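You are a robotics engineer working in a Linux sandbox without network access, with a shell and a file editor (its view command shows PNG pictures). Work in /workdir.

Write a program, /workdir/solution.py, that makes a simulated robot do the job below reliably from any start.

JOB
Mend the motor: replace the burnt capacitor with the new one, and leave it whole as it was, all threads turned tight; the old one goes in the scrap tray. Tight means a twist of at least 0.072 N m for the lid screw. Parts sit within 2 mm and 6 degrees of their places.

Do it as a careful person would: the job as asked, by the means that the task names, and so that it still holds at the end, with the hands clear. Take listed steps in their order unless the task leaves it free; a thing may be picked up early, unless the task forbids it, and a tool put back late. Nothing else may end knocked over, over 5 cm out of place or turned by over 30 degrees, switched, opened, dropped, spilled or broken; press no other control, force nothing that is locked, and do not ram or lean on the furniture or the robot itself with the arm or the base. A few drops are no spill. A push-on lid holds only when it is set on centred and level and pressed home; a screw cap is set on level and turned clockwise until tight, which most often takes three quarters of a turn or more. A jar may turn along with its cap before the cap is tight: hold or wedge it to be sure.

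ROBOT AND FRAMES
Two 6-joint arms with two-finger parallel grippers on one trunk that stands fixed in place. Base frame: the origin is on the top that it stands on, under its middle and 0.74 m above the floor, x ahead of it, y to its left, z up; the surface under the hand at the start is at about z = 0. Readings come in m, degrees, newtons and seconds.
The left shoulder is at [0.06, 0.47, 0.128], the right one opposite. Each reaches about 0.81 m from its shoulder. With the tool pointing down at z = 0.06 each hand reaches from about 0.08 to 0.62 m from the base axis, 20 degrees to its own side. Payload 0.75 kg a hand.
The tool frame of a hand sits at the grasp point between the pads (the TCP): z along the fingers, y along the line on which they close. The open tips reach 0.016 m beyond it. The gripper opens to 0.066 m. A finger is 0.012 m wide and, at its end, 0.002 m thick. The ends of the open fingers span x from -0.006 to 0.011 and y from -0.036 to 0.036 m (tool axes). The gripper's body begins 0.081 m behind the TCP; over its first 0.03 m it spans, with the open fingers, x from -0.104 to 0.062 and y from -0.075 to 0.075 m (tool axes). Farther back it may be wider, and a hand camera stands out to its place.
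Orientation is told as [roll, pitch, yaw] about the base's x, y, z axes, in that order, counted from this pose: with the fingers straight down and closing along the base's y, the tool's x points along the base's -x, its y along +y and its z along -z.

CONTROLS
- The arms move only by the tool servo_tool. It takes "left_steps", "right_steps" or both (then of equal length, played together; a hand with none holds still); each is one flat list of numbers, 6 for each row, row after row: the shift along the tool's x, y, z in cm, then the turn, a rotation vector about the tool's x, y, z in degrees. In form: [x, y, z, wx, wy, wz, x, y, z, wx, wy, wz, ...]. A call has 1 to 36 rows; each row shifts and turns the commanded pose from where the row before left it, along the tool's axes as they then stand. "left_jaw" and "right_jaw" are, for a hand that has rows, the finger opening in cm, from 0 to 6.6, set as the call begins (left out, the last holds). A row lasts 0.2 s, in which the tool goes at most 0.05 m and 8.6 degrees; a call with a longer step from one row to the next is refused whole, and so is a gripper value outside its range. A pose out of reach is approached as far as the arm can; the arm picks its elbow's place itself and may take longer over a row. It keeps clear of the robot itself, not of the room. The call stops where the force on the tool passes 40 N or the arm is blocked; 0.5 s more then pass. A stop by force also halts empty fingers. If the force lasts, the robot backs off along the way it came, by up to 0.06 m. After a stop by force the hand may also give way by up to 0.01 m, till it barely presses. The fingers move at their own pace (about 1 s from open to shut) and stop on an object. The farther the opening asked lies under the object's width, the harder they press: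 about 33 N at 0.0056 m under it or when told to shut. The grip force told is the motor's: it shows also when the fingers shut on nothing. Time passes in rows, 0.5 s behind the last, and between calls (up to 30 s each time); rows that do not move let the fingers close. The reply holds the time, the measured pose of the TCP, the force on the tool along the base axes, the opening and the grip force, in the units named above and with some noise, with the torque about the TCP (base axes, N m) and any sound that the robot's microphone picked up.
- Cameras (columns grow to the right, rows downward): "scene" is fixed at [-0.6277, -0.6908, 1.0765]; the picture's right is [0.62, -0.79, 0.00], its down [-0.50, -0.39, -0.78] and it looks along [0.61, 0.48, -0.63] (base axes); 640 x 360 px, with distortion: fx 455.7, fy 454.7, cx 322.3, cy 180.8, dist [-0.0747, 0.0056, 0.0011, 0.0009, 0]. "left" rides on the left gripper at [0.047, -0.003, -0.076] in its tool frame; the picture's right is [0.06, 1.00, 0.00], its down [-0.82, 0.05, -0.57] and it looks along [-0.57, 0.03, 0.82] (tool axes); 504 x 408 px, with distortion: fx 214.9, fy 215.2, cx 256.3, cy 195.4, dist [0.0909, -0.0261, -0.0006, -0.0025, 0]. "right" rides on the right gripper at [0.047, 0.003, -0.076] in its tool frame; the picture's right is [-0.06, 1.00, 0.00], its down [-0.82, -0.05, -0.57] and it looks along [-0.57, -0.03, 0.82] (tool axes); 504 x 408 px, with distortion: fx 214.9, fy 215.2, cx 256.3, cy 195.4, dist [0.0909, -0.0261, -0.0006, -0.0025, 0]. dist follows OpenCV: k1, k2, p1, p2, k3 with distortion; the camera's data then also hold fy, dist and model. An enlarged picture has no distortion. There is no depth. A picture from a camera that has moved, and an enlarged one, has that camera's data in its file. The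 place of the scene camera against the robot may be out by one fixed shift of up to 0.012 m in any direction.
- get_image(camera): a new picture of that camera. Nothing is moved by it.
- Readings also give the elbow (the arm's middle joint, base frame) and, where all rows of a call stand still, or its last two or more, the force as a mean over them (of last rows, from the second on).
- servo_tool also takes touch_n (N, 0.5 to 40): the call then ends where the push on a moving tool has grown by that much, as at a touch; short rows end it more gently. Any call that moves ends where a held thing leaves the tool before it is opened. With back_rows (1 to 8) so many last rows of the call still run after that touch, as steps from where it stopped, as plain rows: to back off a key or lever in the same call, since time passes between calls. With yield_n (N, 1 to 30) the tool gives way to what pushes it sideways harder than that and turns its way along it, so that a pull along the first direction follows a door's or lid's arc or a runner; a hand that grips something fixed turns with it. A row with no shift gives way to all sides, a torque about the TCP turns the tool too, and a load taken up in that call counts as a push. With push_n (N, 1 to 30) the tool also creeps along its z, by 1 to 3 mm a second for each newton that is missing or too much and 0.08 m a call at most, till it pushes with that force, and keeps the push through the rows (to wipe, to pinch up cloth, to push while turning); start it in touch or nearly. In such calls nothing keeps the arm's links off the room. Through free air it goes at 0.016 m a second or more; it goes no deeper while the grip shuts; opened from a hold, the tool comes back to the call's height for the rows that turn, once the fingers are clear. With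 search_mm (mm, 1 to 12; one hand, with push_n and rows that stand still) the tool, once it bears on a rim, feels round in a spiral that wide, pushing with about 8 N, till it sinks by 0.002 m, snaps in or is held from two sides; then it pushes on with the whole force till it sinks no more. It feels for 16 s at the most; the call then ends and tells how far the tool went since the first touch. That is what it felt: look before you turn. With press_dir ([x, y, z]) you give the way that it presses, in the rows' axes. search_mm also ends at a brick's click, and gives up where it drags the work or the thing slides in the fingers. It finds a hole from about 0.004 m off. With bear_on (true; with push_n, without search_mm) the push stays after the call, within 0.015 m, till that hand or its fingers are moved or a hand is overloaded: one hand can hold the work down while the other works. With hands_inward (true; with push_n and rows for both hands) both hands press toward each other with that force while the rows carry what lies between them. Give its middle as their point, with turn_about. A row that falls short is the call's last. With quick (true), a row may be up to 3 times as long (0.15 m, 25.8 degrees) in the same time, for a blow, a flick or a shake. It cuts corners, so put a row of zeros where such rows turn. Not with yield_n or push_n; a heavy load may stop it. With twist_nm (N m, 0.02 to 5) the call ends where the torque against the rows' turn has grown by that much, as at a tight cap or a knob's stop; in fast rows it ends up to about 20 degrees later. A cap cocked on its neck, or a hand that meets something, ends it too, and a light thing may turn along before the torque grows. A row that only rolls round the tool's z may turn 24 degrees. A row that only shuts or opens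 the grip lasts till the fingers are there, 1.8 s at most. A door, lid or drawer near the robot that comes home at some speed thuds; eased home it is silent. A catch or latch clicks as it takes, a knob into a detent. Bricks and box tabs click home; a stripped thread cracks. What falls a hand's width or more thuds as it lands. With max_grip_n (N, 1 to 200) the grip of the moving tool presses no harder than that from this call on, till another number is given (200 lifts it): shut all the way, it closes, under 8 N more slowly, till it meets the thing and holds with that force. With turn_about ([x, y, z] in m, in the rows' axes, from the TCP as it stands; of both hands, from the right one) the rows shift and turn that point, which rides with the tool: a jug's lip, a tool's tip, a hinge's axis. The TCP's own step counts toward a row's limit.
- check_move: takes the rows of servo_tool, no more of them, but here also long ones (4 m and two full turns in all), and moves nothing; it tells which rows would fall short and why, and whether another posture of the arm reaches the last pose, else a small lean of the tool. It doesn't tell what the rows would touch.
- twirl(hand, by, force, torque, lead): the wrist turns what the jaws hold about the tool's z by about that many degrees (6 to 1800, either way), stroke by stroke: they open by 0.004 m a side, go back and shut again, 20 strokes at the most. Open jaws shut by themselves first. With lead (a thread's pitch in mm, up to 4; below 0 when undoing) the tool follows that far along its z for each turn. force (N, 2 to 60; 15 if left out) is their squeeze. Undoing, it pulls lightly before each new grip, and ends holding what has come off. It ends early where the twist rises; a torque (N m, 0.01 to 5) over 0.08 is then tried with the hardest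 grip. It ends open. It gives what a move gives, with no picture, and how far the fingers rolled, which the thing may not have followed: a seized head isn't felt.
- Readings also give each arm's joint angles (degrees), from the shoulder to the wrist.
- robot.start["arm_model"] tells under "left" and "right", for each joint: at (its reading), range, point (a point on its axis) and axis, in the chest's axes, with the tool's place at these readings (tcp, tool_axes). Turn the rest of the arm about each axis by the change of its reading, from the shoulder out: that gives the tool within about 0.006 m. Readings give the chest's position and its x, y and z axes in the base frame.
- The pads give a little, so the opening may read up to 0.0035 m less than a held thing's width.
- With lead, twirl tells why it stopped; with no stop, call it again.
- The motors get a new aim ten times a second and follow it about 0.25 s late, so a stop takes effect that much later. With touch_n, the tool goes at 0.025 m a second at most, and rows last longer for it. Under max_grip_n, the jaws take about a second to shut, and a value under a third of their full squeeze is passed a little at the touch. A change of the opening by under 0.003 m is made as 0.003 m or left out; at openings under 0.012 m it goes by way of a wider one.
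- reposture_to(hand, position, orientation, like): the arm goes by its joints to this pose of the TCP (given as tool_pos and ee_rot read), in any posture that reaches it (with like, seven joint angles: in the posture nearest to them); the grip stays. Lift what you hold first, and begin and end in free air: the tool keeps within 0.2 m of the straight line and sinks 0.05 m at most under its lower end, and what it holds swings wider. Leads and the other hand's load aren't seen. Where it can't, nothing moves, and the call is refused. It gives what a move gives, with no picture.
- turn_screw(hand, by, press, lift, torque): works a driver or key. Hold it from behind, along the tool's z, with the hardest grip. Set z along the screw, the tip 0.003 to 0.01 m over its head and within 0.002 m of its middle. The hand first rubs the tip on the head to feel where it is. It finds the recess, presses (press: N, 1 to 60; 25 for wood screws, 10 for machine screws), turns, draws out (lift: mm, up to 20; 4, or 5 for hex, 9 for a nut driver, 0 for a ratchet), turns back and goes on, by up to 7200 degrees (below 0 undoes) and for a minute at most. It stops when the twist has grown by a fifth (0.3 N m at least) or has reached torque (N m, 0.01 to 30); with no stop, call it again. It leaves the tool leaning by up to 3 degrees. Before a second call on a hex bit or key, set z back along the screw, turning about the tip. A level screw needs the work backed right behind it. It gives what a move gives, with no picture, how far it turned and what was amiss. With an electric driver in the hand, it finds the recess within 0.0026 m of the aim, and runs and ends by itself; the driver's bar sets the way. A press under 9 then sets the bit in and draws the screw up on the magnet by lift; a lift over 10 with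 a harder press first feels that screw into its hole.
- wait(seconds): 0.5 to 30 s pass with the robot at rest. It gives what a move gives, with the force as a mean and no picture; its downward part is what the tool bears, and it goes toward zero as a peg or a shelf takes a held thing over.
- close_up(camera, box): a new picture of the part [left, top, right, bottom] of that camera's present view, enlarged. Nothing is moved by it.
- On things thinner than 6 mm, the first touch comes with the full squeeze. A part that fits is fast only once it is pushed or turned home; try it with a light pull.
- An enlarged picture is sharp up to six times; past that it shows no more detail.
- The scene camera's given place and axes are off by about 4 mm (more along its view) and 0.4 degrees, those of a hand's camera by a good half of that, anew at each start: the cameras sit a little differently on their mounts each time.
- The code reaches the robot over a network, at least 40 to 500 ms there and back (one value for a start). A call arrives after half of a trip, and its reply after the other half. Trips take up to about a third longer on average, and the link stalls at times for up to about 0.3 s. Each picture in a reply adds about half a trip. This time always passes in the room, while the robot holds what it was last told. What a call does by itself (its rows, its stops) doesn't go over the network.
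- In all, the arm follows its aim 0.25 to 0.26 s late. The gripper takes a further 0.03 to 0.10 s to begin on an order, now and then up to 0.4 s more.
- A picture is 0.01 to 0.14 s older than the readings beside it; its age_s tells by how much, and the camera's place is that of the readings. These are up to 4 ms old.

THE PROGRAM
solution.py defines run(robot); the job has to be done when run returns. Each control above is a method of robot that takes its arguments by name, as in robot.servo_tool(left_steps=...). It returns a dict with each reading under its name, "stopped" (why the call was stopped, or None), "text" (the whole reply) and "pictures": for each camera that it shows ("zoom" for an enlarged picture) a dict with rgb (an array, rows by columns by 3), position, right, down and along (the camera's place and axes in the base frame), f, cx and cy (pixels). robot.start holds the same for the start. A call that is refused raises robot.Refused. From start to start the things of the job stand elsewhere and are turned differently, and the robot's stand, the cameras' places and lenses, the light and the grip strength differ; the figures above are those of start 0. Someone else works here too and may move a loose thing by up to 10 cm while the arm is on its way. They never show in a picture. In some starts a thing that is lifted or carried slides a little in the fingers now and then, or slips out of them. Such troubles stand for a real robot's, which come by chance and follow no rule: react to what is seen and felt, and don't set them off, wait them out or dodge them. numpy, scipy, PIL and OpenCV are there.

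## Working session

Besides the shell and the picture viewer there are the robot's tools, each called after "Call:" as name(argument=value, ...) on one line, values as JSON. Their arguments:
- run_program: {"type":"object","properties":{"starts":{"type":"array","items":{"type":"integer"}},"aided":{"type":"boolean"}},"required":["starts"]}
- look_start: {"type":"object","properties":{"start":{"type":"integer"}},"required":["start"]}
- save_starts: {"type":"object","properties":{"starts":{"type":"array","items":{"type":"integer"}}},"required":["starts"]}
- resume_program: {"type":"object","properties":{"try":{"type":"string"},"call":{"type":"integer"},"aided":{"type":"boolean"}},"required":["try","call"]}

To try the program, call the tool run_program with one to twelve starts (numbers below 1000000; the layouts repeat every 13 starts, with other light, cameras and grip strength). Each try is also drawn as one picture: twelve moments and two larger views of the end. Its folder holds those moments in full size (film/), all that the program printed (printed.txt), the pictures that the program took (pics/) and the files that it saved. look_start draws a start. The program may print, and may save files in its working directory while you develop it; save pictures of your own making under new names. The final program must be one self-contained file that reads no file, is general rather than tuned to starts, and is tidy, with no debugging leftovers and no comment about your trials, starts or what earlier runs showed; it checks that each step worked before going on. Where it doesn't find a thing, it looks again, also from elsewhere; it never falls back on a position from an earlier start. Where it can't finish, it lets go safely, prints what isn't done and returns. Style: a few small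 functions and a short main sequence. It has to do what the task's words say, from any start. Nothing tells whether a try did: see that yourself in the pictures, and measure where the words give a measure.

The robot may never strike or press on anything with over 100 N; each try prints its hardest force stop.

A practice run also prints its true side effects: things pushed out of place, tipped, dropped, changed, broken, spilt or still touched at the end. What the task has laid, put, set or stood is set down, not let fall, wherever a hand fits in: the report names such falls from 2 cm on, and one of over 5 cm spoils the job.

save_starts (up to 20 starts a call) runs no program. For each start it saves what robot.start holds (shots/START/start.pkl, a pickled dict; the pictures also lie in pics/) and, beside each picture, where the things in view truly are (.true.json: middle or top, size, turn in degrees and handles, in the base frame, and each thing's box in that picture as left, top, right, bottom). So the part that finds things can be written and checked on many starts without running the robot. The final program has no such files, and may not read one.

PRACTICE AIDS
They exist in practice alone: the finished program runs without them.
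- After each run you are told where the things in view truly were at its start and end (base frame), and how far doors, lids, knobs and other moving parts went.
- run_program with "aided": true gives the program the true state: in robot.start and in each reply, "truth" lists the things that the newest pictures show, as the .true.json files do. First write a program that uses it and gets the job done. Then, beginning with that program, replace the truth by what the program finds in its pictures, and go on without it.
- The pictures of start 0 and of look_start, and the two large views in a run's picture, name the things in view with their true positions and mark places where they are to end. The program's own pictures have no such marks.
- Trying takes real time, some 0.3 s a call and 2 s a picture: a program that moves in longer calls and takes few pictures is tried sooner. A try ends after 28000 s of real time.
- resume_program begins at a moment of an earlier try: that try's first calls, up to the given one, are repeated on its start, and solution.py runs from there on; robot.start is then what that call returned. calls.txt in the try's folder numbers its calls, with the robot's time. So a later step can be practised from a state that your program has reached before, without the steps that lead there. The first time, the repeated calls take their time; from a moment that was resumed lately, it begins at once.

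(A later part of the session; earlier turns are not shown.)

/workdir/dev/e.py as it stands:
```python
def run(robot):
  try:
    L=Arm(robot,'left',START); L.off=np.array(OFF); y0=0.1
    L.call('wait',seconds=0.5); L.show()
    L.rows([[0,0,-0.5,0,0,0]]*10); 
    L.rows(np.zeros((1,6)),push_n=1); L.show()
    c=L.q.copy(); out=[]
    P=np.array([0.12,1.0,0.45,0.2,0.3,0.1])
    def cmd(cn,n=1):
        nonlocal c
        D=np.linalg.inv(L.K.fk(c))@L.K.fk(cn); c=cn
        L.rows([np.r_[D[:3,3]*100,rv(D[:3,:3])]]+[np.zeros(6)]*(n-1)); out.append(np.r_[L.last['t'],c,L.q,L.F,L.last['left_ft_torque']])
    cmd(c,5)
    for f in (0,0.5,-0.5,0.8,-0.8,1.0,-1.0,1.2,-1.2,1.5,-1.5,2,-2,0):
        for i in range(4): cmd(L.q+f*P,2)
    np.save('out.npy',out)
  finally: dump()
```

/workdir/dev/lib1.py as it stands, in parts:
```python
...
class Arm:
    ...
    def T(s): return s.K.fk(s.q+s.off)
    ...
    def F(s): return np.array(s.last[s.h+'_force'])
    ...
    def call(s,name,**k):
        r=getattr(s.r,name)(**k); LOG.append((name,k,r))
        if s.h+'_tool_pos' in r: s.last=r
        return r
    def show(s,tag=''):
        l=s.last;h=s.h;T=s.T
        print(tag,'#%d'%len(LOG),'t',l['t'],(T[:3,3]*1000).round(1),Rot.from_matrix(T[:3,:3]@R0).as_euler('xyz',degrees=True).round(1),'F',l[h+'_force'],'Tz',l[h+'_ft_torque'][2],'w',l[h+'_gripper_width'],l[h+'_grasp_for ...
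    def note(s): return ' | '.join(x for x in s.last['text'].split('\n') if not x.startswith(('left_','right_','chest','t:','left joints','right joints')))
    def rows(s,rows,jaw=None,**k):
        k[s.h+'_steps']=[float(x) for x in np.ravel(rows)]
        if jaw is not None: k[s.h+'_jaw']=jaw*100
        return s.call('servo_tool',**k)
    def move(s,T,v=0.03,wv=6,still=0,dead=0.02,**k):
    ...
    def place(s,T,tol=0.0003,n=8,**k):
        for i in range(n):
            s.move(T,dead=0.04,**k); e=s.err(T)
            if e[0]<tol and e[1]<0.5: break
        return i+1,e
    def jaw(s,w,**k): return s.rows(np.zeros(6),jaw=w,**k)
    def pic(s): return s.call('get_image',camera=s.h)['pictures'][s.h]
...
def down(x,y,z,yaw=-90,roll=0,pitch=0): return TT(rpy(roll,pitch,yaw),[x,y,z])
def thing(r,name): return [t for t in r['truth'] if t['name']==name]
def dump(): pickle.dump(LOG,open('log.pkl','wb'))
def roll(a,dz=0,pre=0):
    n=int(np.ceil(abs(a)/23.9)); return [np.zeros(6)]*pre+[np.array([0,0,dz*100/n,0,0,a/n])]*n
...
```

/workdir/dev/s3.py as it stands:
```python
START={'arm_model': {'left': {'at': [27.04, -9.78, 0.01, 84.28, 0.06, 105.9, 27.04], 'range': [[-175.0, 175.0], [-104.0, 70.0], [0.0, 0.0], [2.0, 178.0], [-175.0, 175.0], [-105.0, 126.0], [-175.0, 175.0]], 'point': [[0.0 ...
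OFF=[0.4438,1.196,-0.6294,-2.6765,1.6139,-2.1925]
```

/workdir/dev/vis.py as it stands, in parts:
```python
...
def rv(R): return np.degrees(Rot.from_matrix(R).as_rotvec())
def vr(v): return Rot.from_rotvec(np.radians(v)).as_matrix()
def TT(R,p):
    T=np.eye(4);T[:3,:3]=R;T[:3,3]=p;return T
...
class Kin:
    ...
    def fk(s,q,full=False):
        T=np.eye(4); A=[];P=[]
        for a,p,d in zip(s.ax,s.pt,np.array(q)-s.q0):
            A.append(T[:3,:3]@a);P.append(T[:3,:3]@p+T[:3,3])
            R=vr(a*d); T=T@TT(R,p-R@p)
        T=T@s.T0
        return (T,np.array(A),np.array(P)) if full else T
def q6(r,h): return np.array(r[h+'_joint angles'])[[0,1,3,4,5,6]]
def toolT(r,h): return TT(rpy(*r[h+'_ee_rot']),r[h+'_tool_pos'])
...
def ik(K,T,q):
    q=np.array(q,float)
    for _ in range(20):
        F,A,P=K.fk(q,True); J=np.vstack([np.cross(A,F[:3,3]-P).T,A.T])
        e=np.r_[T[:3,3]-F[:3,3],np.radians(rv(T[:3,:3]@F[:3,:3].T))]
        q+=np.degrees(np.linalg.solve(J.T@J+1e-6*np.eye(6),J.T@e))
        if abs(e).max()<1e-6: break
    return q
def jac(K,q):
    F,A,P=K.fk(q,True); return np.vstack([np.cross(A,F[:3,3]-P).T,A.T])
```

```bash
cd /workdir && python3 - <<'E'
s=open('dev/e.py').read()
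s=s.replace("L.rows(np.zeros((1,6)),push_n=1); L.show()","L.rows([[0,0,0.1,0,0,0]]*10,touch_n=0.5); L.show()").replace("1.5,-1.5,2,-2,0","1.5,-1.5,0")
open('dev/e.py','w').write(s)
E
cat dev/vis.py dev/lib1.py dev/s3.py dev/e.py > solution.py; cat runs/019_start3/pics/281_left.json
```

```text
{"position": [0.1307, 0.1664, 0.2359], "right": [0.993, 0.1106, -0.0396], "down": [0.1118, -0.7853, 0.6091], "along": [0.0364, -0.6092, -0.7921], "f": 214.9, "cx": 256.3, "cy": 195.4, "fy": 215.2, "dist": [0.0909, -0.0261, -0.0006, -0.0025, 0], "model": "radial", "age_s": 0.02}
```

Call:
resume_program(try="016_start3", call=236, aided=true)

```text
start 3: the program ran to its end; ended at 488 s after 52 calls; force stops 0; side effects: cr lid is still touched; picture: runs/021_start3/film.png
truly, at the start (base frame, m): terminal box lid middle [0.14, 0.1, 0.142], turned -90.0 degrees; new capacitor middle [0.156, -0.083, 0.034], turned -90.0 degrees; scrap top [0.273, 0.29, 0.004], turned -59.0 degrees; leaflet middle [0.469, 0.287, 0.133], turned -89.0 degrees; scrap tray middle [0.273, 0.29, 0.015], turned -59.0 degrees; returned motor middle [0.14, 0.092, 0.072], turned -90.0 degrees
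truly, at the end (base frame, m): terminal box lid middle [0.151, 0.092, 0.169], turned -94.0 degrees; new capacitor middle [0.141, 0.114, 0.14], turned -90.0 degrees; lid screw middle [0.153, 0.139, 0.168], turned 55.0 degrees; lid screw middle [0.146, 0.048, 0.183], turned -130.0 degrees; returned motor middle [0.14, 0.092, 0.072], turned -90.0 degrees; scrap tray middle [0.273, 0.29, 0.015], turned -59.0 degrees; stubby screwdriver middle [-0.044, -0.109, 0.017], turned 71.0 degrees; leaflet middle [0.469, 0.287, 0.133], turned -89.0 degrees
 #1 t 436.4 [140.4 119.8 158.3] [  0.2   0.  -90.1] F [1.2, -5.5, 0.3] Tz -0.01 w 0.055 33.2 
 #3 t 440.0 [141.2 122.2 202.7] [  0.2   0.  -90. ] F [-0.1, -2.8, 1.1] Tz 0.0 w 0.055 33.2 stopped in row 3 (left hand): the force on the tool changed by as much as was asked; the commanded pose now lies on the row's line, as far along as the tool got
```

```bash
cd /workdir && python3 -c "
import numpy as np,pickle
np.set_printoptions(precision=3,suppress=True,linewidth=170)
o=np.load('runs/021_start3/out.npy')
for a,b in list(zip(o[:-1],o[1:]))[:28]: print(round(b[0]-a[0],2),(b[1:7]-a[7:13]).round(2)[:2],b[7:13]-a[7:13],b[13:16])
"
```

```text
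0.9 [0. 0.] [-0.052 -0.03   0.295  0.061 -0.557 -0.081] [ 0.1 -4.1 -0.2]
1.0 [0. 0.] [-0.018 -0.02   0.466 -0.076 -0.562 -0.029] [ 0.8 -5.1  1.1]
0.9 [0. 0.] [-0.112 -0.042  0.579  0.068 -0.826 -0.154] [ 0.6 -3.9  0.9]
1.0 [0. 0.] [ 0.019 -0.035  0.359 -0.04  -0.638  0.003] [ 1.2 -4.8  1.4]
1.0 [0.06 0.5 ] [ 0.028  0.039  0.723 -0.002 -0.767  0.096] [ 0.4 -4.   2.1]
1.0 [0.06 0.5 ] [-0.027 -0.099  0.944  0.008 -0.843 -0.063] [ 1.1 -3.6  1.2]
0.9 [0.06 0.5 ] [ 0.013  0.017  0.81   0.006 -0.827 -0.023] [ 0.7 -3.   1.4]
1.0 [0.06 0.5 ] [-0.007  0.006  0.767  0.008 -0.772 -0.041] [ 1.  -3.7  0.7]
0.9 [-0.06 -0.5 ] [-0.198 -0.066  0.178  0.014 -0.612 -0.22 ] [ 1.5 -4.2  0.4]
1.0 [-0.06 -0.5 ] [-0.059 -0.207  0.322 -0.033 -0.936 -0.076] [ 0.7 -5.7  0.1]
1.0 [-0.06 -0.5 ] [-0.097 -0.122  0.175 -0.273 -0.717 -0.041] [ 0.4 -5.2  0.4]
0.9 [-0.06 -0.5 ] [-0.195 -0.174  0.239 -0.004 -0.878 -0.307] [ 1.1 -5.1 -0.3]
1.0 [0.1 0.8] [ 0.002 -0.014  0.903  0.09  -0.769 -0.055] [ 0.6 -2.3  1.3]
0.9 [0.1 0.8] [ 0.04   0.033  0.823 -0.048 -0.664  0.125] [ 0.8 -2.6  1.6]
1.0 [0.1 0.8] [ 0.019 -0.039  0.877 -0.013 -0.741 -0.006] [ 0.9 -2.7 -0.2]
0.9 [0.1 0.8] [ 0.007  0.054  0.694 -0.013 -0.649 -0.014] [ 1.1 -2.9  5.5]
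1.0 [-0.1 -0.8] [-0.035 -0.183 -0.007 -0.289 -0.887 -0.043] [ 0.9 -3.5 -1. ]
1.0 [-0.1 -0.8] [-0.147 -0.353  0.256  0.037 -0.405 -0.257] [-1.8  0.5  0.9]
0.9 [-0.1 -0.8] [-0.005 -0.198  0.256 -0.231 -0.41  -0.026] [-0.2 -0.6  0. ]
1.0 [-0.1 -0.8] [ 0.007 -0.285  0.219 -0.338 -0.309  0.031] [-0.2  0.5  1.1]
0.9 [0.12 1.  ] [-0.004 -0.094  0.412  0.118 -0.604 -0.348] [ 1.4 -5.7 10.8]
1.0 [0.12 1.  ] [ 0.059 -0.029  0.418 -0.042 -0.705  0.068] [ 1.4 -6.5 11.3]
0.9 [0.12 1.  ] [ 0.006 -0.349  0.453  0.01  -0.614  0.004] [ 2.2 -4.1 13.6]
1.0 [0.12 1.  ] [ 0.006 -0.267  0.349 -0.014 -0.494  0.014] [ 2.5 -2.9 13.9]
0.9 [-0.12 -1.  ] [-0.042 -0.465  0.447 -0.067 -0.82  -0.297] [-1.8 -1.1 -1.6]
1.0 [-0.12 -1.  ] [ 0.085 -0.238  0.25  -0.206 -0.366 -0.12 ] [-1.5  0.5 -1.3]
1.0 [-0.12 -1.  ] [ 0.045 -0.292  0.323 -0.063 -0.46  -0.215] [-0.8  1.2 -1.5]
0.9 [-0.12 -1.  ] [ 0.051 -0.377  0.414 -0.143 -0.587 -0.169] [-1.4  0.5 -1. ]
```

```bash
cd /workdir && cat > t.py <<'E'
import sys; sys.path.insert(0,'dev')
from vis import *
for run,st in (('008_start3',3),('008_start8',8),('007_start3',3),('006_start3',3),('005_start3',3)):
    S=pickle.load(open(f'shots/{st}/start.pkl','rb')); K=Kin(S,'left'); C=toolT(S,'left'); E=[];Tau=[]
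    try: log=pickle.load(open(f'runs/{run}/log.pkl','rb'))
    except Exception as e: print(e); continue
    for n,k,r in log:
        if n not in('servo_tool','wait','get_image','close_up') or r.get('stopped'): print('break',n); break
        for row in np.reshape(k.get('left_steps',[]),(-1,6)): C=C@TT(vr(row[3:]),row[:3]/100)
        if 'left_tool_pos' in r:
            q=ik(K,toolT(r,'left'),q6(r,'left')); c=ik(K,C,q); E.append(c-q); Tau.append(jac(K,q).T@np.r_[r['left_force'],r['left_ft_torque']])
    E=np.array(E);Tau=np.array(Tau); print(run,len(E))
    for j in range(6):
        a,b=np.polyfit(E[:,j],Tau[:,j],1); print('  ',j,'k Nm/deg %.3f'%a,'zero at %.3f'%(-b/a),'resid deg %.3f'%(np.std(Tau[:,j]-a*E[:,j]-b)/abs(a)),'range',np.percentile(E[:,j],[5,95]))
E
python3 t.py
```

```text
[Errno 2] No such file or directory: 'runs/008_start3/log.pkl'
[Errno 2] No such file or directory: 'runs/008_start8/log.pkl'
007_start3 29
   0 k Nm/deg -0.170 zero at -48.696 resid deg 1.207 range [-49.1387 -48.9801]
   1 k Nm/deg 0.504 zero at -3.241 resid deg 0.650 range [-3.4664 -3.072 ]
   2 k Nm/deg -0.642 zero at -21.784 resid deg 0.670 range [-22.3339 -21.637 ]
   3 k Nm/deg 0.018 zero at -3.777 resid deg 6.370 range [-2.415  -2.1401]
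   4 k Nm/deg -0.397 zero at 29.122 resid deg 0.390 range [28.8043 29.1011]
   5 k Nm/deg 0.006 zero at -132.770 resid deg 3.827 range [-132.581  -131.0122]
break twirl
006_start3 18
   0 k Nm/deg -0.437 zero at -0.274 resid deg 0.536 range [-0.6024 -0.1153]
   1 k Nm/deg -0.243 zero at -0.239 resid deg 1.621 range [-1.6452  0.5201]
   2 k Nm/deg -1.930 zero at -0.004 resid deg 0.292 range [-0.7134  0.5612]
   3 k Nm/deg -0.204 zero at 0.716 resid deg 0.731 range [0.4146 0.9302]
   4 k Nm/deg 1.110 zero at -0.152 resid deg 0.417 range [-0.5389  0.2681]
   5 k Nm/deg -0.047 zero at -0.404 resid deg 0.628 range [-0.8559 -0.1643]
005_start3 59
   0 k Nm/deg 0.000 zero at 4282.592 resid deg 22433.279 range [-2776.5911  7409.4791]
   1 k Nm/deg -0.000 zero at 4153.292 resid deg 16801.868 range [-2308.8462  7640.0686]
   2 k Nm/deg 0.000 zero at -14955.036 resid deg 145883.581 range [-3714.7694   800.3061]
   3 k Nm/deg -0.000 zero at -4472.313 resid deg 33411.159 range [-6413.7746  2862.8128]
   4 k Nm/deg -0.000 zero at 9068.851 resid deg 109529.921 range [-7297.675   2912.0897]
   5 k Nm/deg -0.000 zero at 2110.678 resid deg 15233.412 range [-7135.3687  6643.4386]
```

```bash
cd /workdir && cat >> dev/lib1.py <<'E'
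def joint_step(L,dq,n=1,still=0,**k):
    dq=np.array(dq,float); q=L.q; c=q+L.side*L.play
    side=np.where(dq!=0,np.sign(dq),L.side); cn=q+dq+side*L.play; L.side=side; rows=[]
    for i in range(n):
        D=np.linalg.inv(L.K.fk(c+(cn-c)*i/n))@L.K.fk(c+(cn-c)*(i+1)/n); rows.append(np.r_[D[:3,3]*100,rv(D[:3,:3])])
    return L.rows(rows+[np.zeros(6)]*still,**k)
def relax(L,keep=(1,)):
    q=L.q; side=L.side*0.3; side[list(keep)]=L.side[list(keep)]
    D=np.linalg.inv(L.K.fk(q+L.side*L.play))@L.K.fk(q+side*L.play); L.side=side
    L.rows([np.r_[D[:3,3]*100,rv(D[:3,:3])]])
def brief(L,tag=''):
    T=L.T; th=L.last.get('truth',[])
    print(tag,(T[:3,3]*1000).round(1),L.last['left_force'],[(tuple(int(round(1000*c)) for c in t['centre']),int(t['yaw']),t['tilt']) for t in th if 'lid' in t['name']],L.note()[:60])
E
cat > dev/e.py <<'E'
def run(robot):
  try:
    L=Arm(robot,'left',START); L.off=np.array(OFF); y0=0.1
    L.call('wait',seconds=0.5); L.pic()
    L.move(down(0.1405,y0+0.0195,0.19),v=0.004)
    T=down(0.1385,y0+0.0195,0.168); T[:3,:3]=vr(-2.2*L.K.fk(L.q,True)[1][1])@T[:3,:3]
    print(L.place(T,v=0.003,n=10,tol=0.0005)); relax(L); L.show(); L.pic()
    for i in range(26):
        joint_step(L,[0,0.12,0,0,0,0]); brief(L)
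        if L.F[2]>9: break
    L.show(); L.pic()
    L.jaw(0.066); brief(L)
  finally: dump()
E
cat dev/vis.py dev/lib1.py dev/s3.py dev/e.py > solution.py
```

```text
(no output)
```

Call:
resume_program(try="016_start3", call=236, aided=true)

```text
start 3: the program ran to its end; ended at 465 s after 37 calls; force stops 0; side effects: none; picture: runs/022_start3/film.png
truly, at the start (base frame, m): terminal box lid middle [0.14, 0.1, 0.142], turned -90.0 degrees; new capacitor middle [0.156, -0.083, 0.034], turned -90.0 degrees; scrap top [0.273, 0.29, 0.004], turned -59.0 degrees; leaflet middle [0.469, 0.287, 0.133], turned -89.0 degrees; scrap tray middle [0.273, 0.29, 0.015], turned -59.0 degrees; returned motor middle [0.14, 0.092, 0.072], turned -90.0 degrees
truly, at the end (base frame, m): terminal box lid middle [0.138, 0.1, 0.145], turned -92.0 degrees; lid screw middle [0.14, 0.146, 0.152], turned 20.0 degrees; lid screw middle [0.135, 0.054, 0.153], turned -146.0 degrees; returned motor middle [0.14, 0.092, 0.072], turned -90.0 degrees; scrap tray middle [0.273, 0.29, 0.015], turned -59.0 degrees; stubby screwdriver middle [-0.044, -0.109, 0.017], turned 71.0 degrees; leaflet middle [0.469, 0.287, 0.133], turned -89.0 degrees
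, 53, 163), -127, 2)] 
 [138.6 118.4 164.5] [-0.6, 1.6, -1.0] [((140, 99, 155), -90, 2), ((140, 145, 161), 59, 2), ((139, 53, 163), -127, 2)] 
 [138.6 118.4 164.4] [0.4, 1.9, -0.9] [((140, 99, 155), -90, 2), ((140, 145, 160), 59, 2), ((139, 53, 163), -127, 2)] 
 [138.7 118.3 164.1] [-0.5, 1.4, 1.3] [((140, 99, 154), -90, 2), ((140, 145, 160), 59, 2), ((139, 53, 163), -127, 2)] 
 [138.7 118.1 161.5] [-1.5, 2.9, -0.7] [((140, 99, 152), -90, 1), ((140, 144, 158), 59, 1), ((139, 53, 160), -127, 1)] 
 [138.7 118.  161.3] [-0.3, 1.1, 0.6] [((140, 99, 151), -90, 1), ((140, 144, 158), 59, 1), ((139, 53, 159), -127, 1)] 
 [138.7 118.  161.2] [-0.7, 1.8, 0.3] [((140, 99, 151), -90, 1), ((140, 144, 158), 59, 1), ((139, 53, 159), -127, 1)] 
 [138.4 117.8 160.8] [-1.2, 1.4, 0.3] [((140, 99, 151), -90, 1), ((140, 144, 157), 59, 1), ((139, 53, 159), -127, 1)] 
 [138.6 117.5 158.3] [0.3, 3.3, -0.6] [((140, 98, 148), -90, 1), ((140, 144, 155), 60, 1), ((140, 52, 156), -126, 1)] 
 [138.6 117.5 158.2] [-0.4, 2.1, -0.9] [((140, 98, 148), -90, 1), ((140, 144, 155), 60, 1), ((140, 52, 156), -126, 1)] 
 [138.6 117.4 157.8] [-0.7, 2.8, 1.0] [((140, 98, 148), -90, 1), ((140, 144, 154), 60, 1), ((140, 52, 155), -126, 1)] 
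 [138.5 117.5 157.8] [-0.5, -1.3, 1.4] [((140, 98, 148), -90, 1), ((140, 144, 154), 60, 1), ((140, 52, 155), -126, 1)] 
 [138.6 117.4 156.5] [-0.8, 1.6, 2.8] [((140, 98, 146), -90, 0), ((140, 144, 153), 60, 0), ((140, 52, 154), -126, 0)] 
 [138.6 117.4 156.5] [0.0, 1.9, 3.1] [((140, 98, 146), -90, 0), ((140, 144, 153), 60, 0), ((140, 52, 154), -126, 0)] 
 [138.6 117.4 156.5] [-1.3, 4.0, 5.0] [((140, 98, 146), -90, 0), ((140, 144, 153), 60, 0), ((140, 52, 154), -126, 0)] 
 [138.7 117.4 156.5] [-1.0, 2.4, 6.1] [((140, 98, 146), -90, 0), ((140, 144, 153), 60, 0), ((140, 52, 154), -126, 0)] 
 [138.7 117.3 156.4] [-1.1, 1.0, 8.4] [((140, 98, 146), -90, 0), ((140, 144, 153), 60, 0), ((140, 52, 154), -126, 0)] 
 [138.7 117.3 156.4] [0.0, 0.4, 8.9] [((140, 98, 146), -90, 0), ((140, 144, 153), 60, 0), ((140, 52, 153), -126, 0)] 
 [138.5 117.1 156. ] [-0.4, 1.8, 7.1] [((140, 98, 146), -90, 1), ((140, 144, 153), 60, 0), ((140, 48, 152), -123, 6)] 
 [136.9 117.  154. ] [-2.6, 4.5, 7.3] [((137, 98, 146), -92, 6), ((139, 143, 155), 20, 6), ((134, 51, 153), -147, 6)] 
 #35 t 464.3 [136.9 117.  154. ] [ -0.3  -0.  -90. ] F [-2.6, 4.5, 7.3] Tz 0.04 w 0.0562 32.9 
 [138.7 116.9 152. ] [0.5, 0.3, 2.8] [((138, 100, 145), -92, 2), ((140, 146, 152), 20, 0), ((135, 54, 153), -146, 3)]
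```

```bash
cd /workdir && python3 t.py >/dev/null 2>&1; cat > t.py <<'E'
import sys; sys.path.insert(0,'dev')
from vis import *
exec(open('dev/s3.py').read())
K=Kin(START,'left'); n0=int(sys.argv[2])
for i,(n,k,r) in enumerate(pickle.load(open(sys.argv[1]+'/log.pkl','rb'))):
    if 'left_tool_pos' in r:
        q=ik(K,toolT(r,'left'),q6(r,'left')); T=K.fk(q+OFF)
        print(n0+i+1,n,r['t'],(T[:3,3]*1000).round(1),[(t['centre'],t['yaw'],t['tilt']) for t in r.get('truth',[]) if t['name']=='terminal box lid'])
E
python3 t.py runs/022_start3 236 | sed -n '1,26p'; cat > dev/e.py <<'E'
def run(robot):
  try:
    L=Arm(robot,'left',START); L.off=np.array(OFF); y0=0.1
    L.pic(); L.jaw(0.062); brief(L); L.call('wait',seconds=1); brief(L); L.pic()
  finally: dump()
E
cat dev/vis.py dev/lib1.py dev/s3.py dev/e.py > solution.py
```

```text
237 wait 436.4 [140.4 119.8 158.3] [([0.142, 0.101, 0.148], -90.0, 0)]
239 servo_tool 438.7 [139.9 122.  193.7] [([0.141, 0.103, 0.183], -90.0, 0)]
240 servo_tool 441.0 [138.2 118.5 170. ] [([0.14, 0.099, 0.16], -90.0, 2)]
241 servo_tool 441.8 [139.3 119.1 168.5] [([0.141, 0.1, 0.159], -90.0, 2)]
242 servo_tool 442.5 [137.8 120.7 166.2] [([0.139, 0.101, 0.157], -90.0, 2)]
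243 servo_tool 443.3 [138.3 119.7 168.3] [([0.14, 0.1, 0.159], -90.0, 2)]
244 servo_tool 444.0 [138.4 119.4 168.7] [([0.14, 0.1, 0.159], -90.0, 2)]
246 servo_tool 444.9 [138.4 119.3 168.8] [([0.14, 0.1, 0.159], -90.0, 2)]
247 servo_tool 445.6 [138.4 119.2 168.8] [([0.14, 0.1, 0.159], -90.0, 2)]
248 servo_tool 446.4 [138.5 118.7 167.4] [([0.14, 0.099, 0.158], -90.0, 2)]
249 servo_tool 447.1 [138.5 118.6 167.3] [([0.14, 0.099, 0.158], -90.0, 2)]
250 servo_tool 447.9 [138.6 118.5 167.2] [([0.14, 0.099, 0.158], -90.0, 2)]
251 servo_tool 448.7 [138.6 118.5 164.8] [([0.14, 0.099, 0.155], -90.0, 2)]
252 servo_tool 449.4 [138.6 118.5 164.8] [([0.14, 0.099, 0.155], -90.0, 2)]
253 servo_tool 450.2 [138.6 118.4 164.5] [([0.14, 0.099, 0.155], -90.0, 2)]
254 servo_tool 450.9 [138.6 118.4 164.4] [([0.14, 0.099, 0.155], -90.0, 2)]
255 servo_tool 451.7 [138.7 118.3 164.1] [([0.14, 0.099, 0.154], -90.0, 2)]
256 servo_tool 452.4 [138.7 118.1 161.5] [([0.14, 0.099, 0.152], -90.0, 1)]
257 servo_tool 453.2 [138.7 118.  161.3] [([0.14, 0.099, 0.151], -90.0, 1)]
258 servo_tool 454.0 [138.7 118.  161.2] [([0.14, 0.099, 0.151], -90.0, 1)]
259 servo_tool 454.7 [138.4 117.8 160.8] [([0.14, 0.099, 0.151], -90.0, 1)]
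260 servo_tool 455.5 [138.6 117.5 158.3] [([0.14, 0.098, 0.148], -90.0, 1)]
261 servo_tool 456.2 [138.6 117.5 158.2] [([0.14, 0.098, 0.148], -90.0, 1)]
262 servo_tool 457.0 [138.6 117.4 157.8] [([0.14, 0.098, 0.148], -90.0, 1)]
263 servo_tool 457.7 [138.5 117.5 157.8] [([0.14, 0.098, 0.148], -90.0, 1)]
264 servo_tool 458.5 [138.6 117.4 156.5] [([0.14, 0.098, 0.146], -90.0, 0)]
```

Call:
resume_program(try="022_start3", call=261, aided=true)

```text
start 3: the program ran to its end; ended at 459 s after 4 calls; force stops 0; side effects: none; picture: runs/023_start3/film.png
truly, at the start (base frame, m): terminal box lid middle [0.14, 0.1, 0.142], turned -90.0 degrees; new capacitor middle [0.156, -0.083, 0.034], turned -90.0 degrees; scrap top [0.273, 0.29, 0.004], turned -59.0 degrees; leaflet middle [0.469, 0.287, 0.133], turned -89.0 degrees; scrap tray middle [0.273, 0.29, 0.015], turned -59.0 degrees; returned motor middle [0.14, 0.092, 0.072], turned -90.0 degrees
truly, at the end (base frame, m): terminal box lid middle [0.14, 0.1, 0.142], turned -90.0 degrees; lid screw middle [0.14, 0.146, 0.152], turned 67.0 degrees; lid screw middle [0.14, 0.054, 0.152], turned 3.0 degrees; returned motor middle [0.14, 0.092, 0.072], turned -90.0 degrees; scrap tray middle [0.273, 0.29, 0.015], turned -59.0 degrees; stubby screwdriver middle [-0.044, -0.109, 0.017], turned 71.0 degrees; leaflet middle [0.469, 0.287, 0.133], turned -89.0 degrees
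 [138.7 117.6 158.1] [-0.5, 0.9, 0.7] [((140, 100, 142), -90, 0), ((140, 146, 152), 67, 0), ((140, 54, 152), 3, 0)] 
 [138.7 117.6 158. ] [-0.9, 2.2, 0.3] [((140, 100, 142), -90, 0), ((140, 146, 152), 67, 0), ((140, 54, 152), 3, 0)]
```

Call:
resume_program(try="022_start3", call=257, aided=true)

```text
start 3: the program ran to its end; ended at 456 s after 4 calls; force stops 0; side effects: none; picture: runs/024_start3/film.png
truly, at the start (base frame, m): terminal box lid middle [0.14, 0.1, 0.142], turned -90.0 degrees; new capacitor middle [0.156, -0.083, 0.034], turned -90.0 degrees; scrap top [0.273, 0.29, 0.004], turned -59.0 degrees; leaflet middle [0.469, 0.287, 0.133], turned -89.0 degrees; scrap tray middle [0.273, 0.29, 0.015], turned -59.0 degrees; returned motor middle [0.14, 0.092, 0.072], turned -90.0 degrees
truly, at the end (base frame, m): terminal box lid middle [0.14, 0.1, 0.142], turned -90.0 degrees; lid screw middle [0.14, 0.146, 0.152], turned 55.0 degrees; lid screw middle [0.14, 0.054, 0.152], turned -171.0 degrees; returned motor middle [0.14, 0.092, 0.072], turned -90.0 degrees; scrap tray middle [0.273, 0.29, 0.015], turned -59.0 degrees; stubby screwdriver middle [-0.044, -0.109, 0.017], turned 71.0 degrees; leaflet middle [0.469, 0.287, 0.133], turned -89.0 degrees
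 [138.6 118.1 161.2] [-0.3, 1.0, 0.5] [((140, 100, 142), -90, 0), ((140, 146, 152), 55, 0), ((140, 54, 152), -171, 0)] 
 [138.6 118.  161.1] [0.0, 1.1, 0.2] [((140, 100, 142), -90, 0), ((140, 146, 152), 55, 0), ((140, 54, 152), -171, 0)]
```

Call:
resume_program(try="016_start3", call=236, aided=true)

```text
start 3: the program ran to its end; ended at 438 s after 4 calls; force stops 0; side effects: none; picture: runs/025_start3/film.png
truly, at the start (base frame, m): terminal box lid middle [0.14, 0.1, 0.142], turned -90.0 degrees; new capacitor middle [0.156, -0.083, 0.034], turned -90.0 degrees; scrap top [0.273, 0.29, 0.004], turned -59.0 degrees; leaflet middle [0.469, 0.287, 0.133], turned -89.0 degrees; scrap tray middle [0.273, 0.29, 0.015], turned -59.0 degrees; returned motor middle [0.14, 0.092, 0.072], turned -90.0 degrees
truly, at the end (base frame, m): terminal box lid middle [0.14, 0.1, 0.142], turned -90.0 degrees; lid screw middle [0.14, 0.146, 0.152], turned -83.0 degrees; lid screw middle [0.14, 0.054, 0.152], turned -141.0 degrees; returned motor middle [0.14, 0.092, 0.072], turned -90.0 degrees; scrap tray middle [0.273, 0.29, 0.015], turned -59.0 degrees; stubby screwdriver middle [-0.044, -0.109, 0.017], turned 71.0 degrees; leaflet middle [0.469, 0.287, 0.133], turned -89.0 degrees
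 [140.4 120.  158.5] [0.4, -2.5, -1.7] [((140, 100, 142), -90, 0), ((140, 146, 152), -83, 0), ((140, 54, 152), -141, 0)] 
 [140.4 120.1 158.7] [0.9, -3.2, -1.0] [((140, 100, 142), -90, 0), ((140, 146, 152), -83, 0), ((140, 54, 152), -141, 0)]
```

```bash
cd /workdir && tail -1 runs/024_start3/calls.txt; sed -n '/^def run/,$p' runs/007_start3/solution.py; cat > dev/e.py <<'E'
def run(robot):
  try:
    L=Arm(robot,'left',START); L.off=np.array(OFF); y0=0.1
    L.call('wait',seconds=0.5)
    L.move(down(0.139,y0+0.046,0.21),v=0.01)
    L.move(down(0.139,y0+0.046,0.21,0),jaw=0.018,wv=8); L.move(down(0.139,y0+0.046,0.2,80),wv=8)
    L.place(down(0.1385,y0+0.046,0.179,80),v=0.004,n=2,tol=0.001); L.show(); L.pic()
    for i in range(4):
        L.rows(roll(300,pre=4),jaw=0); brief(L,'Tz %.2f w %.4f'%(L.last['left_ft_torque'][2],L.w))
        L.rows(roll(-300,pre=3),jaw=0.017)
  finally: dump()
E
cat dev/vis.py dev/lib1.py dev/s3.py dev/e.py > solution.py
```

```text
261 455.9 s get_image
def run(robot):
  try:
    L=Arm(robot,'left',START); L.off=np.array(OFF); y0=0.1
    L.call('wait',seconds=0.5)
    L.rows(roll(300),jaw=0.018); L.show('back')
    for k in range(9):
        L.rows(roll(-300,0,4),jaw=0); L.show('turn')
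        L.rows(roll(300,0,3),jaw=0.017); 
        L.rows([0,0,-0.067,0,0,0]); L.show('back')
        print([(t['centre'],t['yaw'],t['tilt'],t['foot_top_z']) for t in thing(L.call('close_up',camera='left',box=[206,100,306,200]),'lid screw')])
  finally: dump()
```

Call:
resume_program(try="024_start3", call=261, aided=true)

```text
start 3: the program ran to its end; ended at 499 s after 14 calls; force stops 0; side effects: cr lid is still touched; picture: runs/026_start3/film.png
truly, at the start (base frame, m): terminal box lid middle [0.14, 0.1, 0.142], turned -90.0 degrees; new capacitor middle [0.156, -0.083, 0.034], turned -90.0 degrees; scrap top [0.273, 0.29, 0.004], turned -59.0 degrees; leaflet middle [0.469, 0.287, 0.133], turned -89.0 degrees; scrap tray middle [0.273, 0.29, 0.015], turned -59.0 degrees; returned motor middle [0.14, 0.092, 0.072], turned -90.0 degrees
truly, at the end (base frame, m): terminal box lid middle [0.14, 0.1, 0.142], turned -90.0 degrees; lid screw middle [0.14, 0.146, 0.15], turned -53.0 degrees; returned motor middle [0.14, 0.092, 0.072], turned -90.0 degrees; scrap tray middle [0.273, 0.29, 0.015], turned -59.0 degrees; leaflet middle [0.469, 0.287, 0.133], turned -89.0 degrees; stubby screwdriver middle [-0.044, -0.109, 0.017], turned 71.0 degrees
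 #5 t 466.2 [138.2 146.4 178.7] [ 0.1  0.  80.1] F [0.0, -0.4, 1.4] Tz -0.06 w 0.0184 0.1 
Tz 0.02 w 0.0078 [138.3 146.3 177.8] [-0.9, 2.2, 3.0] [((140, 100, 142), -90, 0), ((140, 146, 152), 118, 0)] 
Tz -0.01 w 0.0079 [137.7 147.  177.8] [-0.7, 2.9, 7.1] [((140, 100, 142), -90, 0), ((140, 146, 151), -178, 0)] 
Tz 0.03 w 0.0078 [137.4 146.7 177.9] [-1.1, 4.4, 10.5] [((140, 101, 142), -90, 0), ((140, 146, 150), -113, 0)] 
Tz 0.01 w 0.0078 [137.3 147.4 177.8] [-0.9, 4.7, 6.1] [((140, 100, 142), -90, 0), ((140, 146, 150), -52, 0)]
```

```bash
cd /workdir && tail -1 runs/026_start3/calls.txt; cat > dev/e.py <<'E'
def run(robot):
  try:
    L=Arm(robot,'left',START); L.off=np.array(OFF); y0=0.1
    L.call('wait',seconds=0.5); L.rows([[0,0,-0.15,0,0,0]]*6); L.show()
    L.jaw(0); L.rows(roll(100)+[np.zeros(6)]*3)
    for i in range(20):
        L.rows(roll(10)+[np.zeros(6)]*3); brief(L,'Tz %.2f w %.4f j7 %.1f'%(L.last['left_ft_torque'][2],L.w,L.q[5]))
  finally: dump()
E
cat dev/vis.py dev/lib1.py dev/s3.py dev/e.py > solution.py
```

```text
275 498.8 s servo_tool
```

Call:
resume_program(try="026_start3", call=275, aided=true)

```text
start 3: the program ran to its end; ended at 532 s after 24 calls; force stops 0; side effects: none; picture: runs/027_start3/film.png
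truly, at the start (base frame, m): terminal box lid middle [0.14, 0.1, 0.142], turned -90.0 degrees; new capacitor middle [0.156, -0.083, 0.034], turned -90.0 degrees; scrap top [0.273, 0.29, 0.004], turned -59.0 degrees; leaflet middle [0.469, 0.287, 0.133], turned -89.0 degrees; scrap tray middle [0.273, 0.29, 0.015], turned -59.0 degrees; returned motor middle [0.14, 0.092, 0.072], turned -90.0 degrees
truly, at the end (base frame, m): terminal box lid middle [0.14, 0.1, 0.142], turned -90.0 degrees; lid screw middle [0.14, 0.146, 0.149], turned -121.0 degrees; lid screw middle [0.14, 0.054, 0.152], turned -171.0 degrees; returned motor middle [0.14, 0.092, 0.072], turned -90.0 degrees; scrap tray middle [0.273, 0.29, 0.015], turned -59.0 degrees; leaflet middle [0.469, 0.287, 0.133], turned -89.0 degrees; stubby screwdriver middle [-0.044, -0.109, 0.017], turned 71.0 degrees
0 j7 19.4 [138.4 147.7 183.2] [-0.5, 2.6, -2.2] [((140, 100, 142), -90, 0), ((140, 146, 149), -121, 0), ((140, 54, 152), -171, 0)] 
Tz 0.01 w 0.0000 j7 8.7 [138.1 147.5 183. ] [0.3, 1.7, -0.4] [((140, 100, 142), -90, 0), ((140, 146, 149), -121, 0), ((140, 54, 152), -171, 0)] 
Tz 0.02 w 0.0000 j7 -0.6 [138.5 147.6 183.1] [-0.1, 1.4, -1.0] [((140, 100, 142), -90, 0), ((140, 146, 149), -121, 0), ((140, 54, 152), -171, 0)] 
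Tz 0.02 w 0.0000 j7 -11.1 [138.5 147.5 183.1] [-0.8, 0.4, 0.7] [((140, 100, 142), -90, 0), ((140, 146, 149), -121, 0), ((140, 54, 152), -171, 0)] 
Tz -0.03 w 0.0000 j7 -21.2 [138.8 147.5 183.1] [0.7, -1.0, 1.1] [((140, 100, 142), -90, 0), ((140, 146, 149), -121, 0), ((140, 54, 152), -171, 0)] 
Tz -0.01 w 0.0000 j7 -31.3 [138.5 147.4 183. ] [-0.1, 0.9, 1.2] [((140, 100, 142), -90, 0), ((140, 146, 149), -121, 0), ((140, 54, 152), -171, 0)] 
Tz -0.02 w 0.0000 j7 -41.1 [138.5 147.5 182.9] [0.2, -0.1, 1.2] [((140, 100, 142), -90, 0), ((140, 146, 149), -121, 0), ((140, 54, 152), -171, 0)] 
Tz 0.01 w 0.0000 j7 -50.7 [138.7 147.5 182.8] [0.5, -0.2, 0.5] [((140, 100, 142), -90, 0), ((140, 146, 149), -121, 0), ((140, 54, 152), -171, 0)] 
Tz -0.01 w 0.0000 j7 -61.1 [138.3 147.4 182.8] [0.4, 0.5, -0.1] [((140, 100, 142), -90, 0), ((140, 146, 149), -121, 0), ((140, 54, 152), -171, 0)] 
Tz -0.01 w 0.0000 j7 -70.8 [138.7 147.5 182.8] [-0.1, 1.1, -0.3] [((140, 100, 142), -90, 0), ((140, 146, 149), -121, 0), ((140, 54, 152), -171, 0)] 
Tz 0.02 w 0.0000 j7 -81.0 [138.3 147.4 182.9] [-0.1, 0.0, -0.6] [((140, 100, 142), -90, 0), ((140, 146, 149), -121, 0), ((140, 54, 152), -171, 0)] 
Tz 0.01 w 0.0000 j7 -90.8 [138.7 147.5 182.9] [0.3, -0.4, 1.1] [((140, 100, 142), -90, 0), ((140, 146, 149), -121, 0), ((140, 54, 152), -171, 0)] 
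Tz 0.01 w 0.0000 j7 -101.2 [138.4 147.1 182.9] [0.2, -1.8, 0.4] [((140, 100, 142), -90, 0), ((140, 146, 149), -121, 0), ((140, 54, 152), -171, 0)] 
Tz 0.05 w 0.0000 j7 -110.8 [138.8 147.2 182.9] [-0.2, 1.6, -1.9] [((140, 100, 142), -90, 0), ((140, 146, 149), -121, 0), ((140, 54, 152), -171, 0)] 
Tz -0.01 w 0.0000 j7 -121.2 [138.4 147.1 183. ] [-1.0, 2.3, -0.9] [((140, 100, 142), -90, 0), ((140, 146, 149), -121, 0), ((140, 54, 152), -171, 0)] 
Tz -0.03 w 0.0000 j7 -131.2 [139.  147.3 183. ] [-0.8, 1.0, 0.1] [((140, 100, 142), -90, 0), ((140, 146, 149), -121, 0), ((140, 54, 152), -171, 0)] 
Tz -0.03 w 0.0000 j7 -141.2 [139.2 147.3 183. ] [0.1, -0.4, -0.3] [((140, 100, 142), -90, 0), ((140, 146, 149), -121, 0), ((140, 54, 152), -171, 0)]
```

```bash
cd /workdir && cat > dev/e.py <<'E'
def run(robot):
  try:
    L=Arm(robot,'left',START); L.off=np.array(OFF); y0=0.1
    L.call('wait',seconds=0.5); L.side[1]=1; q=L.q
    D=np.linalg.inv(L.K.fk(q))@L.K.fk(q+[0,-1.2,0,0,0,0]); L.rows([np.r_[D[:3,3]*100,rv(D[:3,:3])]]+[np.zeros(6)]*3); L.show()
    L.jaw(0); L.rows(roll(100)+[np.zeros(6)]*3); L.show()
    for i in range(17):
        L.rows(roll(10)+[np.zeros(6)]*3); print('Tz %.2f w %.4f j7 %.1f z %.1f Fz %.1f'%(L.last['left_ft_torque'][2],L.w,L.q[5],L.T[2,3]*1000,L.F[2]),thing(L.last,'lid screw')[0]['yaw'],L.note())
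  finally: dump()
E
cat dev/vis.py dev/lib1.py dev/s3.py dev/e.py > solution.py
```

```text
(no output)
```

Call:
resume_program(try="026_start3", call=275, aided=true)

```text
start 3: the program ran to its end; ended at 528 s after 21 calls; force stops 0; side effects: cr screw0 is still touched; picture: runs/028_start3/film.png
truly, at the start (base frame, m): terminal box lid middle [0.14, 0.1, 0.142], turned -90.0 degrees; new capacitor middle [0.156, -0.083, 0.034], turned -90.0 degrees; scrap top [0.273, 0.29, 0.004], turned -59.0 degrees; leaflet middle [0.469, 0.287, 0.133], turned -89.0 degrees; scrap tray middle [0.273, 0.29, 0.015], turned -59.0 degrees; returned motor middle [0.14, 0.092, 0.072], turned -90.0 degrees
truly, at the end (base frame, m): terminal box lid middle [0.14, 0.1, 0.142], turned -90.0 degrees; lid screw middle [0.14, 0.146, 0.149], turned 59.0 degrees; lid screw middle [0.14, 0.054, 0.152], turned -171.0 degrees; burnt capacitor middle [0.285, 0.285, 0.014], turned -60.0 degrees; scrap top [0.273, 0.29, 0.004], turned -59.0 degrees; returned motor middle [0.14, 0.092, 0.072], turned -90.0 degrees; scrap tray middle [0.273, 0.29, 0.015], turned -59.0 degrees; leaflet middle [0.469, 0.287, 0.133], turned -89.0 degrees; stubby screwdriver middle [-0.044, -0.109, 0.017], turned 71.0 degrees
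 #2 t 501.2 [137.3 147.9 178. ] [ 0.  -0.3 79.8] F [0.6, -2.2, 3.0] Tz -0.06 w 0.017 0.3 
 #4 t 504.4 [139.2 146.  178.2] [ -0.3  -0.5 -19.4] F [1.4, -4.7, -0.4] Tz -0.01 w 0.0079 32.9 
Tz -0.04 w 0.0079 j7 49.1 z 178.2 Fz 0.0 -162.0 
Tz 0.03 w 0.0079 j7 39.0 z 178.2 Fz -0.1 -172.0 
Tz 0.04 w 0.0079 j7 29.0 z 178.2 Fz -0.5 178.0 
Tz 0.00 w 0.0079 j7 19.1 z 178.3 Fz -1.0 168.0 
Tz 0.02 w 0.0079 j7 8.8 z 178.0 Fz 0.3 158.0 
Tz 0.02 w 0.0079 j7 -1.2 z 178.0 Fz 0.0 148.0 
Tz 0.04 w 0.0079 j7 -11.1 z 177.9 Fz 0.7 138.0 
Tz 0.01 w 0.0079 j7 -21.0 z 177.9 Fz -0.1 128.0 
Tz 0.01 w 0.0079 j7 -31.1 z 177.9 Fz -0.9 118.0 
Tz 0.04 w 0.0079 j7 -41.0 z 177.9 Fz -0.8 108.0 
Tz 0.01 w 0.0079 j7 -50.8 z 178.0 Fz 1.3 99.0 
Tz 0.00 w 0.0079 j7 -61.0 z 178.0 Fz -0.3 88.0 
Tz -0.02 w 0.0079 j7 -70.9 z 178.0 Fz 1.5 79.0 
Tz 0.04 w 0.0079 j7 -81.0 z 178.0 Fz -0.8 68.0 
Tz 0.08 w 0.0077 j7 -90.9 z 178.0 Fz -1.1 63.0 
Tz 0.07 w 0.0077 j7 -100.9 z 178.0 Fz -0.3 59.0 
Tz 0.06 w 0.0076 j7 -110.8 z 178.0 Fz 0.1 59.0
```

```bash
cd /workdir && tail -1 runs/028_start3/calls.txt; cat > dev/e.py <<'E'
def run(robot):
  try:
    L=Arm(robot,'left',START); L.off=np.array(OFF); y0=0.1
    def sh(tag): print(tag,'Tz %.2f w %.4f j7 %.1f z %.1f Fz %.1f'%(L.last['left_ft_torque'][2],L.w,L.q[5],L.T[2,3]*1000,L.F[2]),thing(L.last,'lid screw')[0]['yaw'],L.note()[:150])
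    L.call('wait',seconds=2); sh('wait')
    L.rows(roll(-260,pre=3),jaw=0.017); L.call('wait',seconds=2); sh('open')
    L.jaw(0); L.call('wait',seconds=1); sh('shut')
    for tw in (0.05,0.08,0.1,0.12,0.15):
        L.rows([[0,0,0,0,0,3]]*12,twist_nm=tw); sh(tw)
        L.rows([[0,0,0,0,0,-1.5]]); sh('  back')
  finally: dump()
E
cat dev/vis.py dev/lib1.py dev/s3.py dev/e.py > solution.py; grep -h truth -m3 runs/006_start3/printed.txt | cut -c1-400; head -c 1500 runs/006_start3/printed.txt
```

```text
296 527.8 s servo_tool
0.2 #3 t 6.6 [140.6 145.6 199.8] [  0.3   0.2 -90.1] F [1.0, -1.0, 3.1] Tz -0.01 w 0.0181 0.0 
0.2 #4 t 7.3 [140.  145.6 197.6] [ -0.1   0.2 -90.1] F [0.5, -2.4, -0.3] Tz 0.07 w 0.0181 0.1 
0.2 #5 t 8.1 [140.1 146.5 198.6] [  0.2   0.3 -90.1] F [0.4, -0.4, -2.6] Tz 0.05 w 0.0181 0.1 
0.2 #6 t 8.8 [139.9 145.7 200.8] [ -0.1   0.1 -89.8] F [0.3, -0.6, -2.1] Tz -0.01 w 0.0181 0.0 
0.19 #7 t 10.0 [141.6 146.1 189.9] [ -0.   -0.3 -90. ] F [-1.3, -2.0, 2.2] Tz 0.0 w 0.0181 0.1 
0.19 #8 t 10.8 [138.8 146.  191.4] [  0.3  -0.  -90. ] F [-0.7, 3.8, -1.6] Tz 0.02 w 0.0181 0.0 
0.19 #9 t 11.5 [139.5 145.8 190.4] [ -0.   -0.2 -90. ] F [-0.5, 0.7, 1.3] Tz 0.0 w 0.0181 0.1 
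0.19 #10 t 12.3 [141.3 146.4 189.7] [  0.    0.1 -90.1] F [-0.8, 3.0, -1.4] Tz 0.04 w 0.0181 0.2 
0.184 #11 t 13.2 [138.7 144.8 184.8] [ -0.4   0.1 -90.1] F [0.0, -0.2, 1.9] Tz -0.06 w 0.0181 0.0 
0.184 #12 t 14.0 [140.6 146.4 180.7] [  0.    0.4 -89.7] F [0.6, -4.4, 1.1] Tz 0.01 w 0.0181 0.0 
0.184 #13 t 14.8 [140.  146.3 183.9] [  0.    0.3 -90. ] F [0.1, 0.0, -2.7] Tz 0.0 w 0.0181 0.1 
0.184 #14 t 15.5 [139.7 145.4 184.5] [ -0.2  -0.3 -90.1] F [-0.1, -6.0, 2.1] Tz -0.04 w 0.0181 0.1 
0.1795 #15 t 16.4 [140.4 146.5 180.6] [  0.4  -0.1 -90.1] F [0.9, -0.9, 1.4] Tz -0.04 w 0.0181 0.0 
0.1795 #16 t 17.2 [140.4 145.9 181. ] [  0.1  -0.3 -90.1] F [-1.8, 3.7, -1.7] Tz 0.01 w 0.0181 0.0 
0.1795 #17 t 18.0 [138.7 145.7 180.1] [ -0.1   0.1 -89.6] F [0.0, 4.9, -2.2] Tz -0.02 w 0.0181 0.1 
0.1795 #18 t 18.7 [141.2 147.  179.5] [
```

Call:
resume_program(try="028_start3", call=296, aided=true)

```text
start 3: the program ran to its end; ended at 558 s after 15 calls; force stops 0; side effects: cr screw0 is still touched; picture: runs/029_start3/film.png
truly, at the start (base frame, m): terminal box lid middle [0.14, 0.1, 0.142], turned -90.0 degrees; new capacitor middle [0.156, -0.083, 0.034], turned -90.0 degrees; scrap top [0.273, 0.29, 0.004], turned -59.0 degrees; leaflet middle [0.469, 0.287, 0.133], turned -89.0 degrees; scrap tray middle [0.273, 0.29, 0.015], turned -59.0 degrees; returned motor middle [0.14, 0.092, 0.072], turned -90.0 degrees
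truly, at the end (base frame, m): terminal box lid middle [0.14, 0.1, 0.142], turned -90.0 degrees; lid screw middle [0.14, 0.146, 0.149], turned 49.0 degrees; lid screw middle [0.14, 0.054, 0.152], turned -171.0 degrees; burnt capacitor middle [0.285, 0.285, 0.014], turned -60.0 degrees; scrap top [0.273, 0.29, 0.004], turned -59.0 degrees; returned motor middle [0.14, 0.092, 0.072], turned -90.0 degrees; scrap tray middle [0.273, 0.29, 0.015], turned -59.0 degrees; leaflet middle [0.469, 0.287, 0.133], turned -89.0 degrees; stubby screwdriver middle [-0.044, -0.109, 0.017], turned 71.0 degrees
wait Tz 0.03 w 0.0076 j7 -111.0 z 178.0 Fz -0.1 59.0 
open Tz 0.00 w 0.0176 j7 148.6 z 178.2 Fz 0.2 59.0 
shut Tz -0.05 w 0.0074 j7 148.6 z 178.5 Fz 0.0 59.0 
0.05 Tz -0.08 w 0.0074 j7 147.5 z 178.6 Fz 3.4 57.0 stopped in row 3 (left hand): the torque grew by the amount asked; the commanded pose is now the measured one
  back Tz -0.09 w 0.0074 j7 149.2 z 178.6 Fz 3.0 57.0 
0.08 Tz -0.09 w 0.0074 j7 145.8 z 178.6 Fz 1.1 55.0 stopped in row 3 (left hand): the torque grew by the amount asked; the commanded pose is now the measured one
  back Tz -0.06 w 0.0074 j7 147.6 z 178.7 Fz 3.0 55.0 
0.1 Tz 0.05 w 0.0073 j7 112.4 z 178.8 Fz 0.7 54.0 
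  back Tz -0.07 w 0.0073 j7 113.0 z 178.8 Fz 2.6 55.0 
0.12 Tz -0.03 w 0.0076 j7 93.7 z 178.8 Fz 1.9 49.0 stopped in row 8 (left hand): the torque grew by the amount asked; the commanded pose is now the measured one
  back Tz -0.07 w 0.0076 j7 95.1 z 178.8 Fz 5.4 49.0 
0.15 Tz 0.11 w 0.0073 j7 60.3 z 179.1 Fz 0.7 49.0 
  back Tz -0.02 w 0.0073 j7 60.7 z 179.1 Fz 0.1 49.0
```

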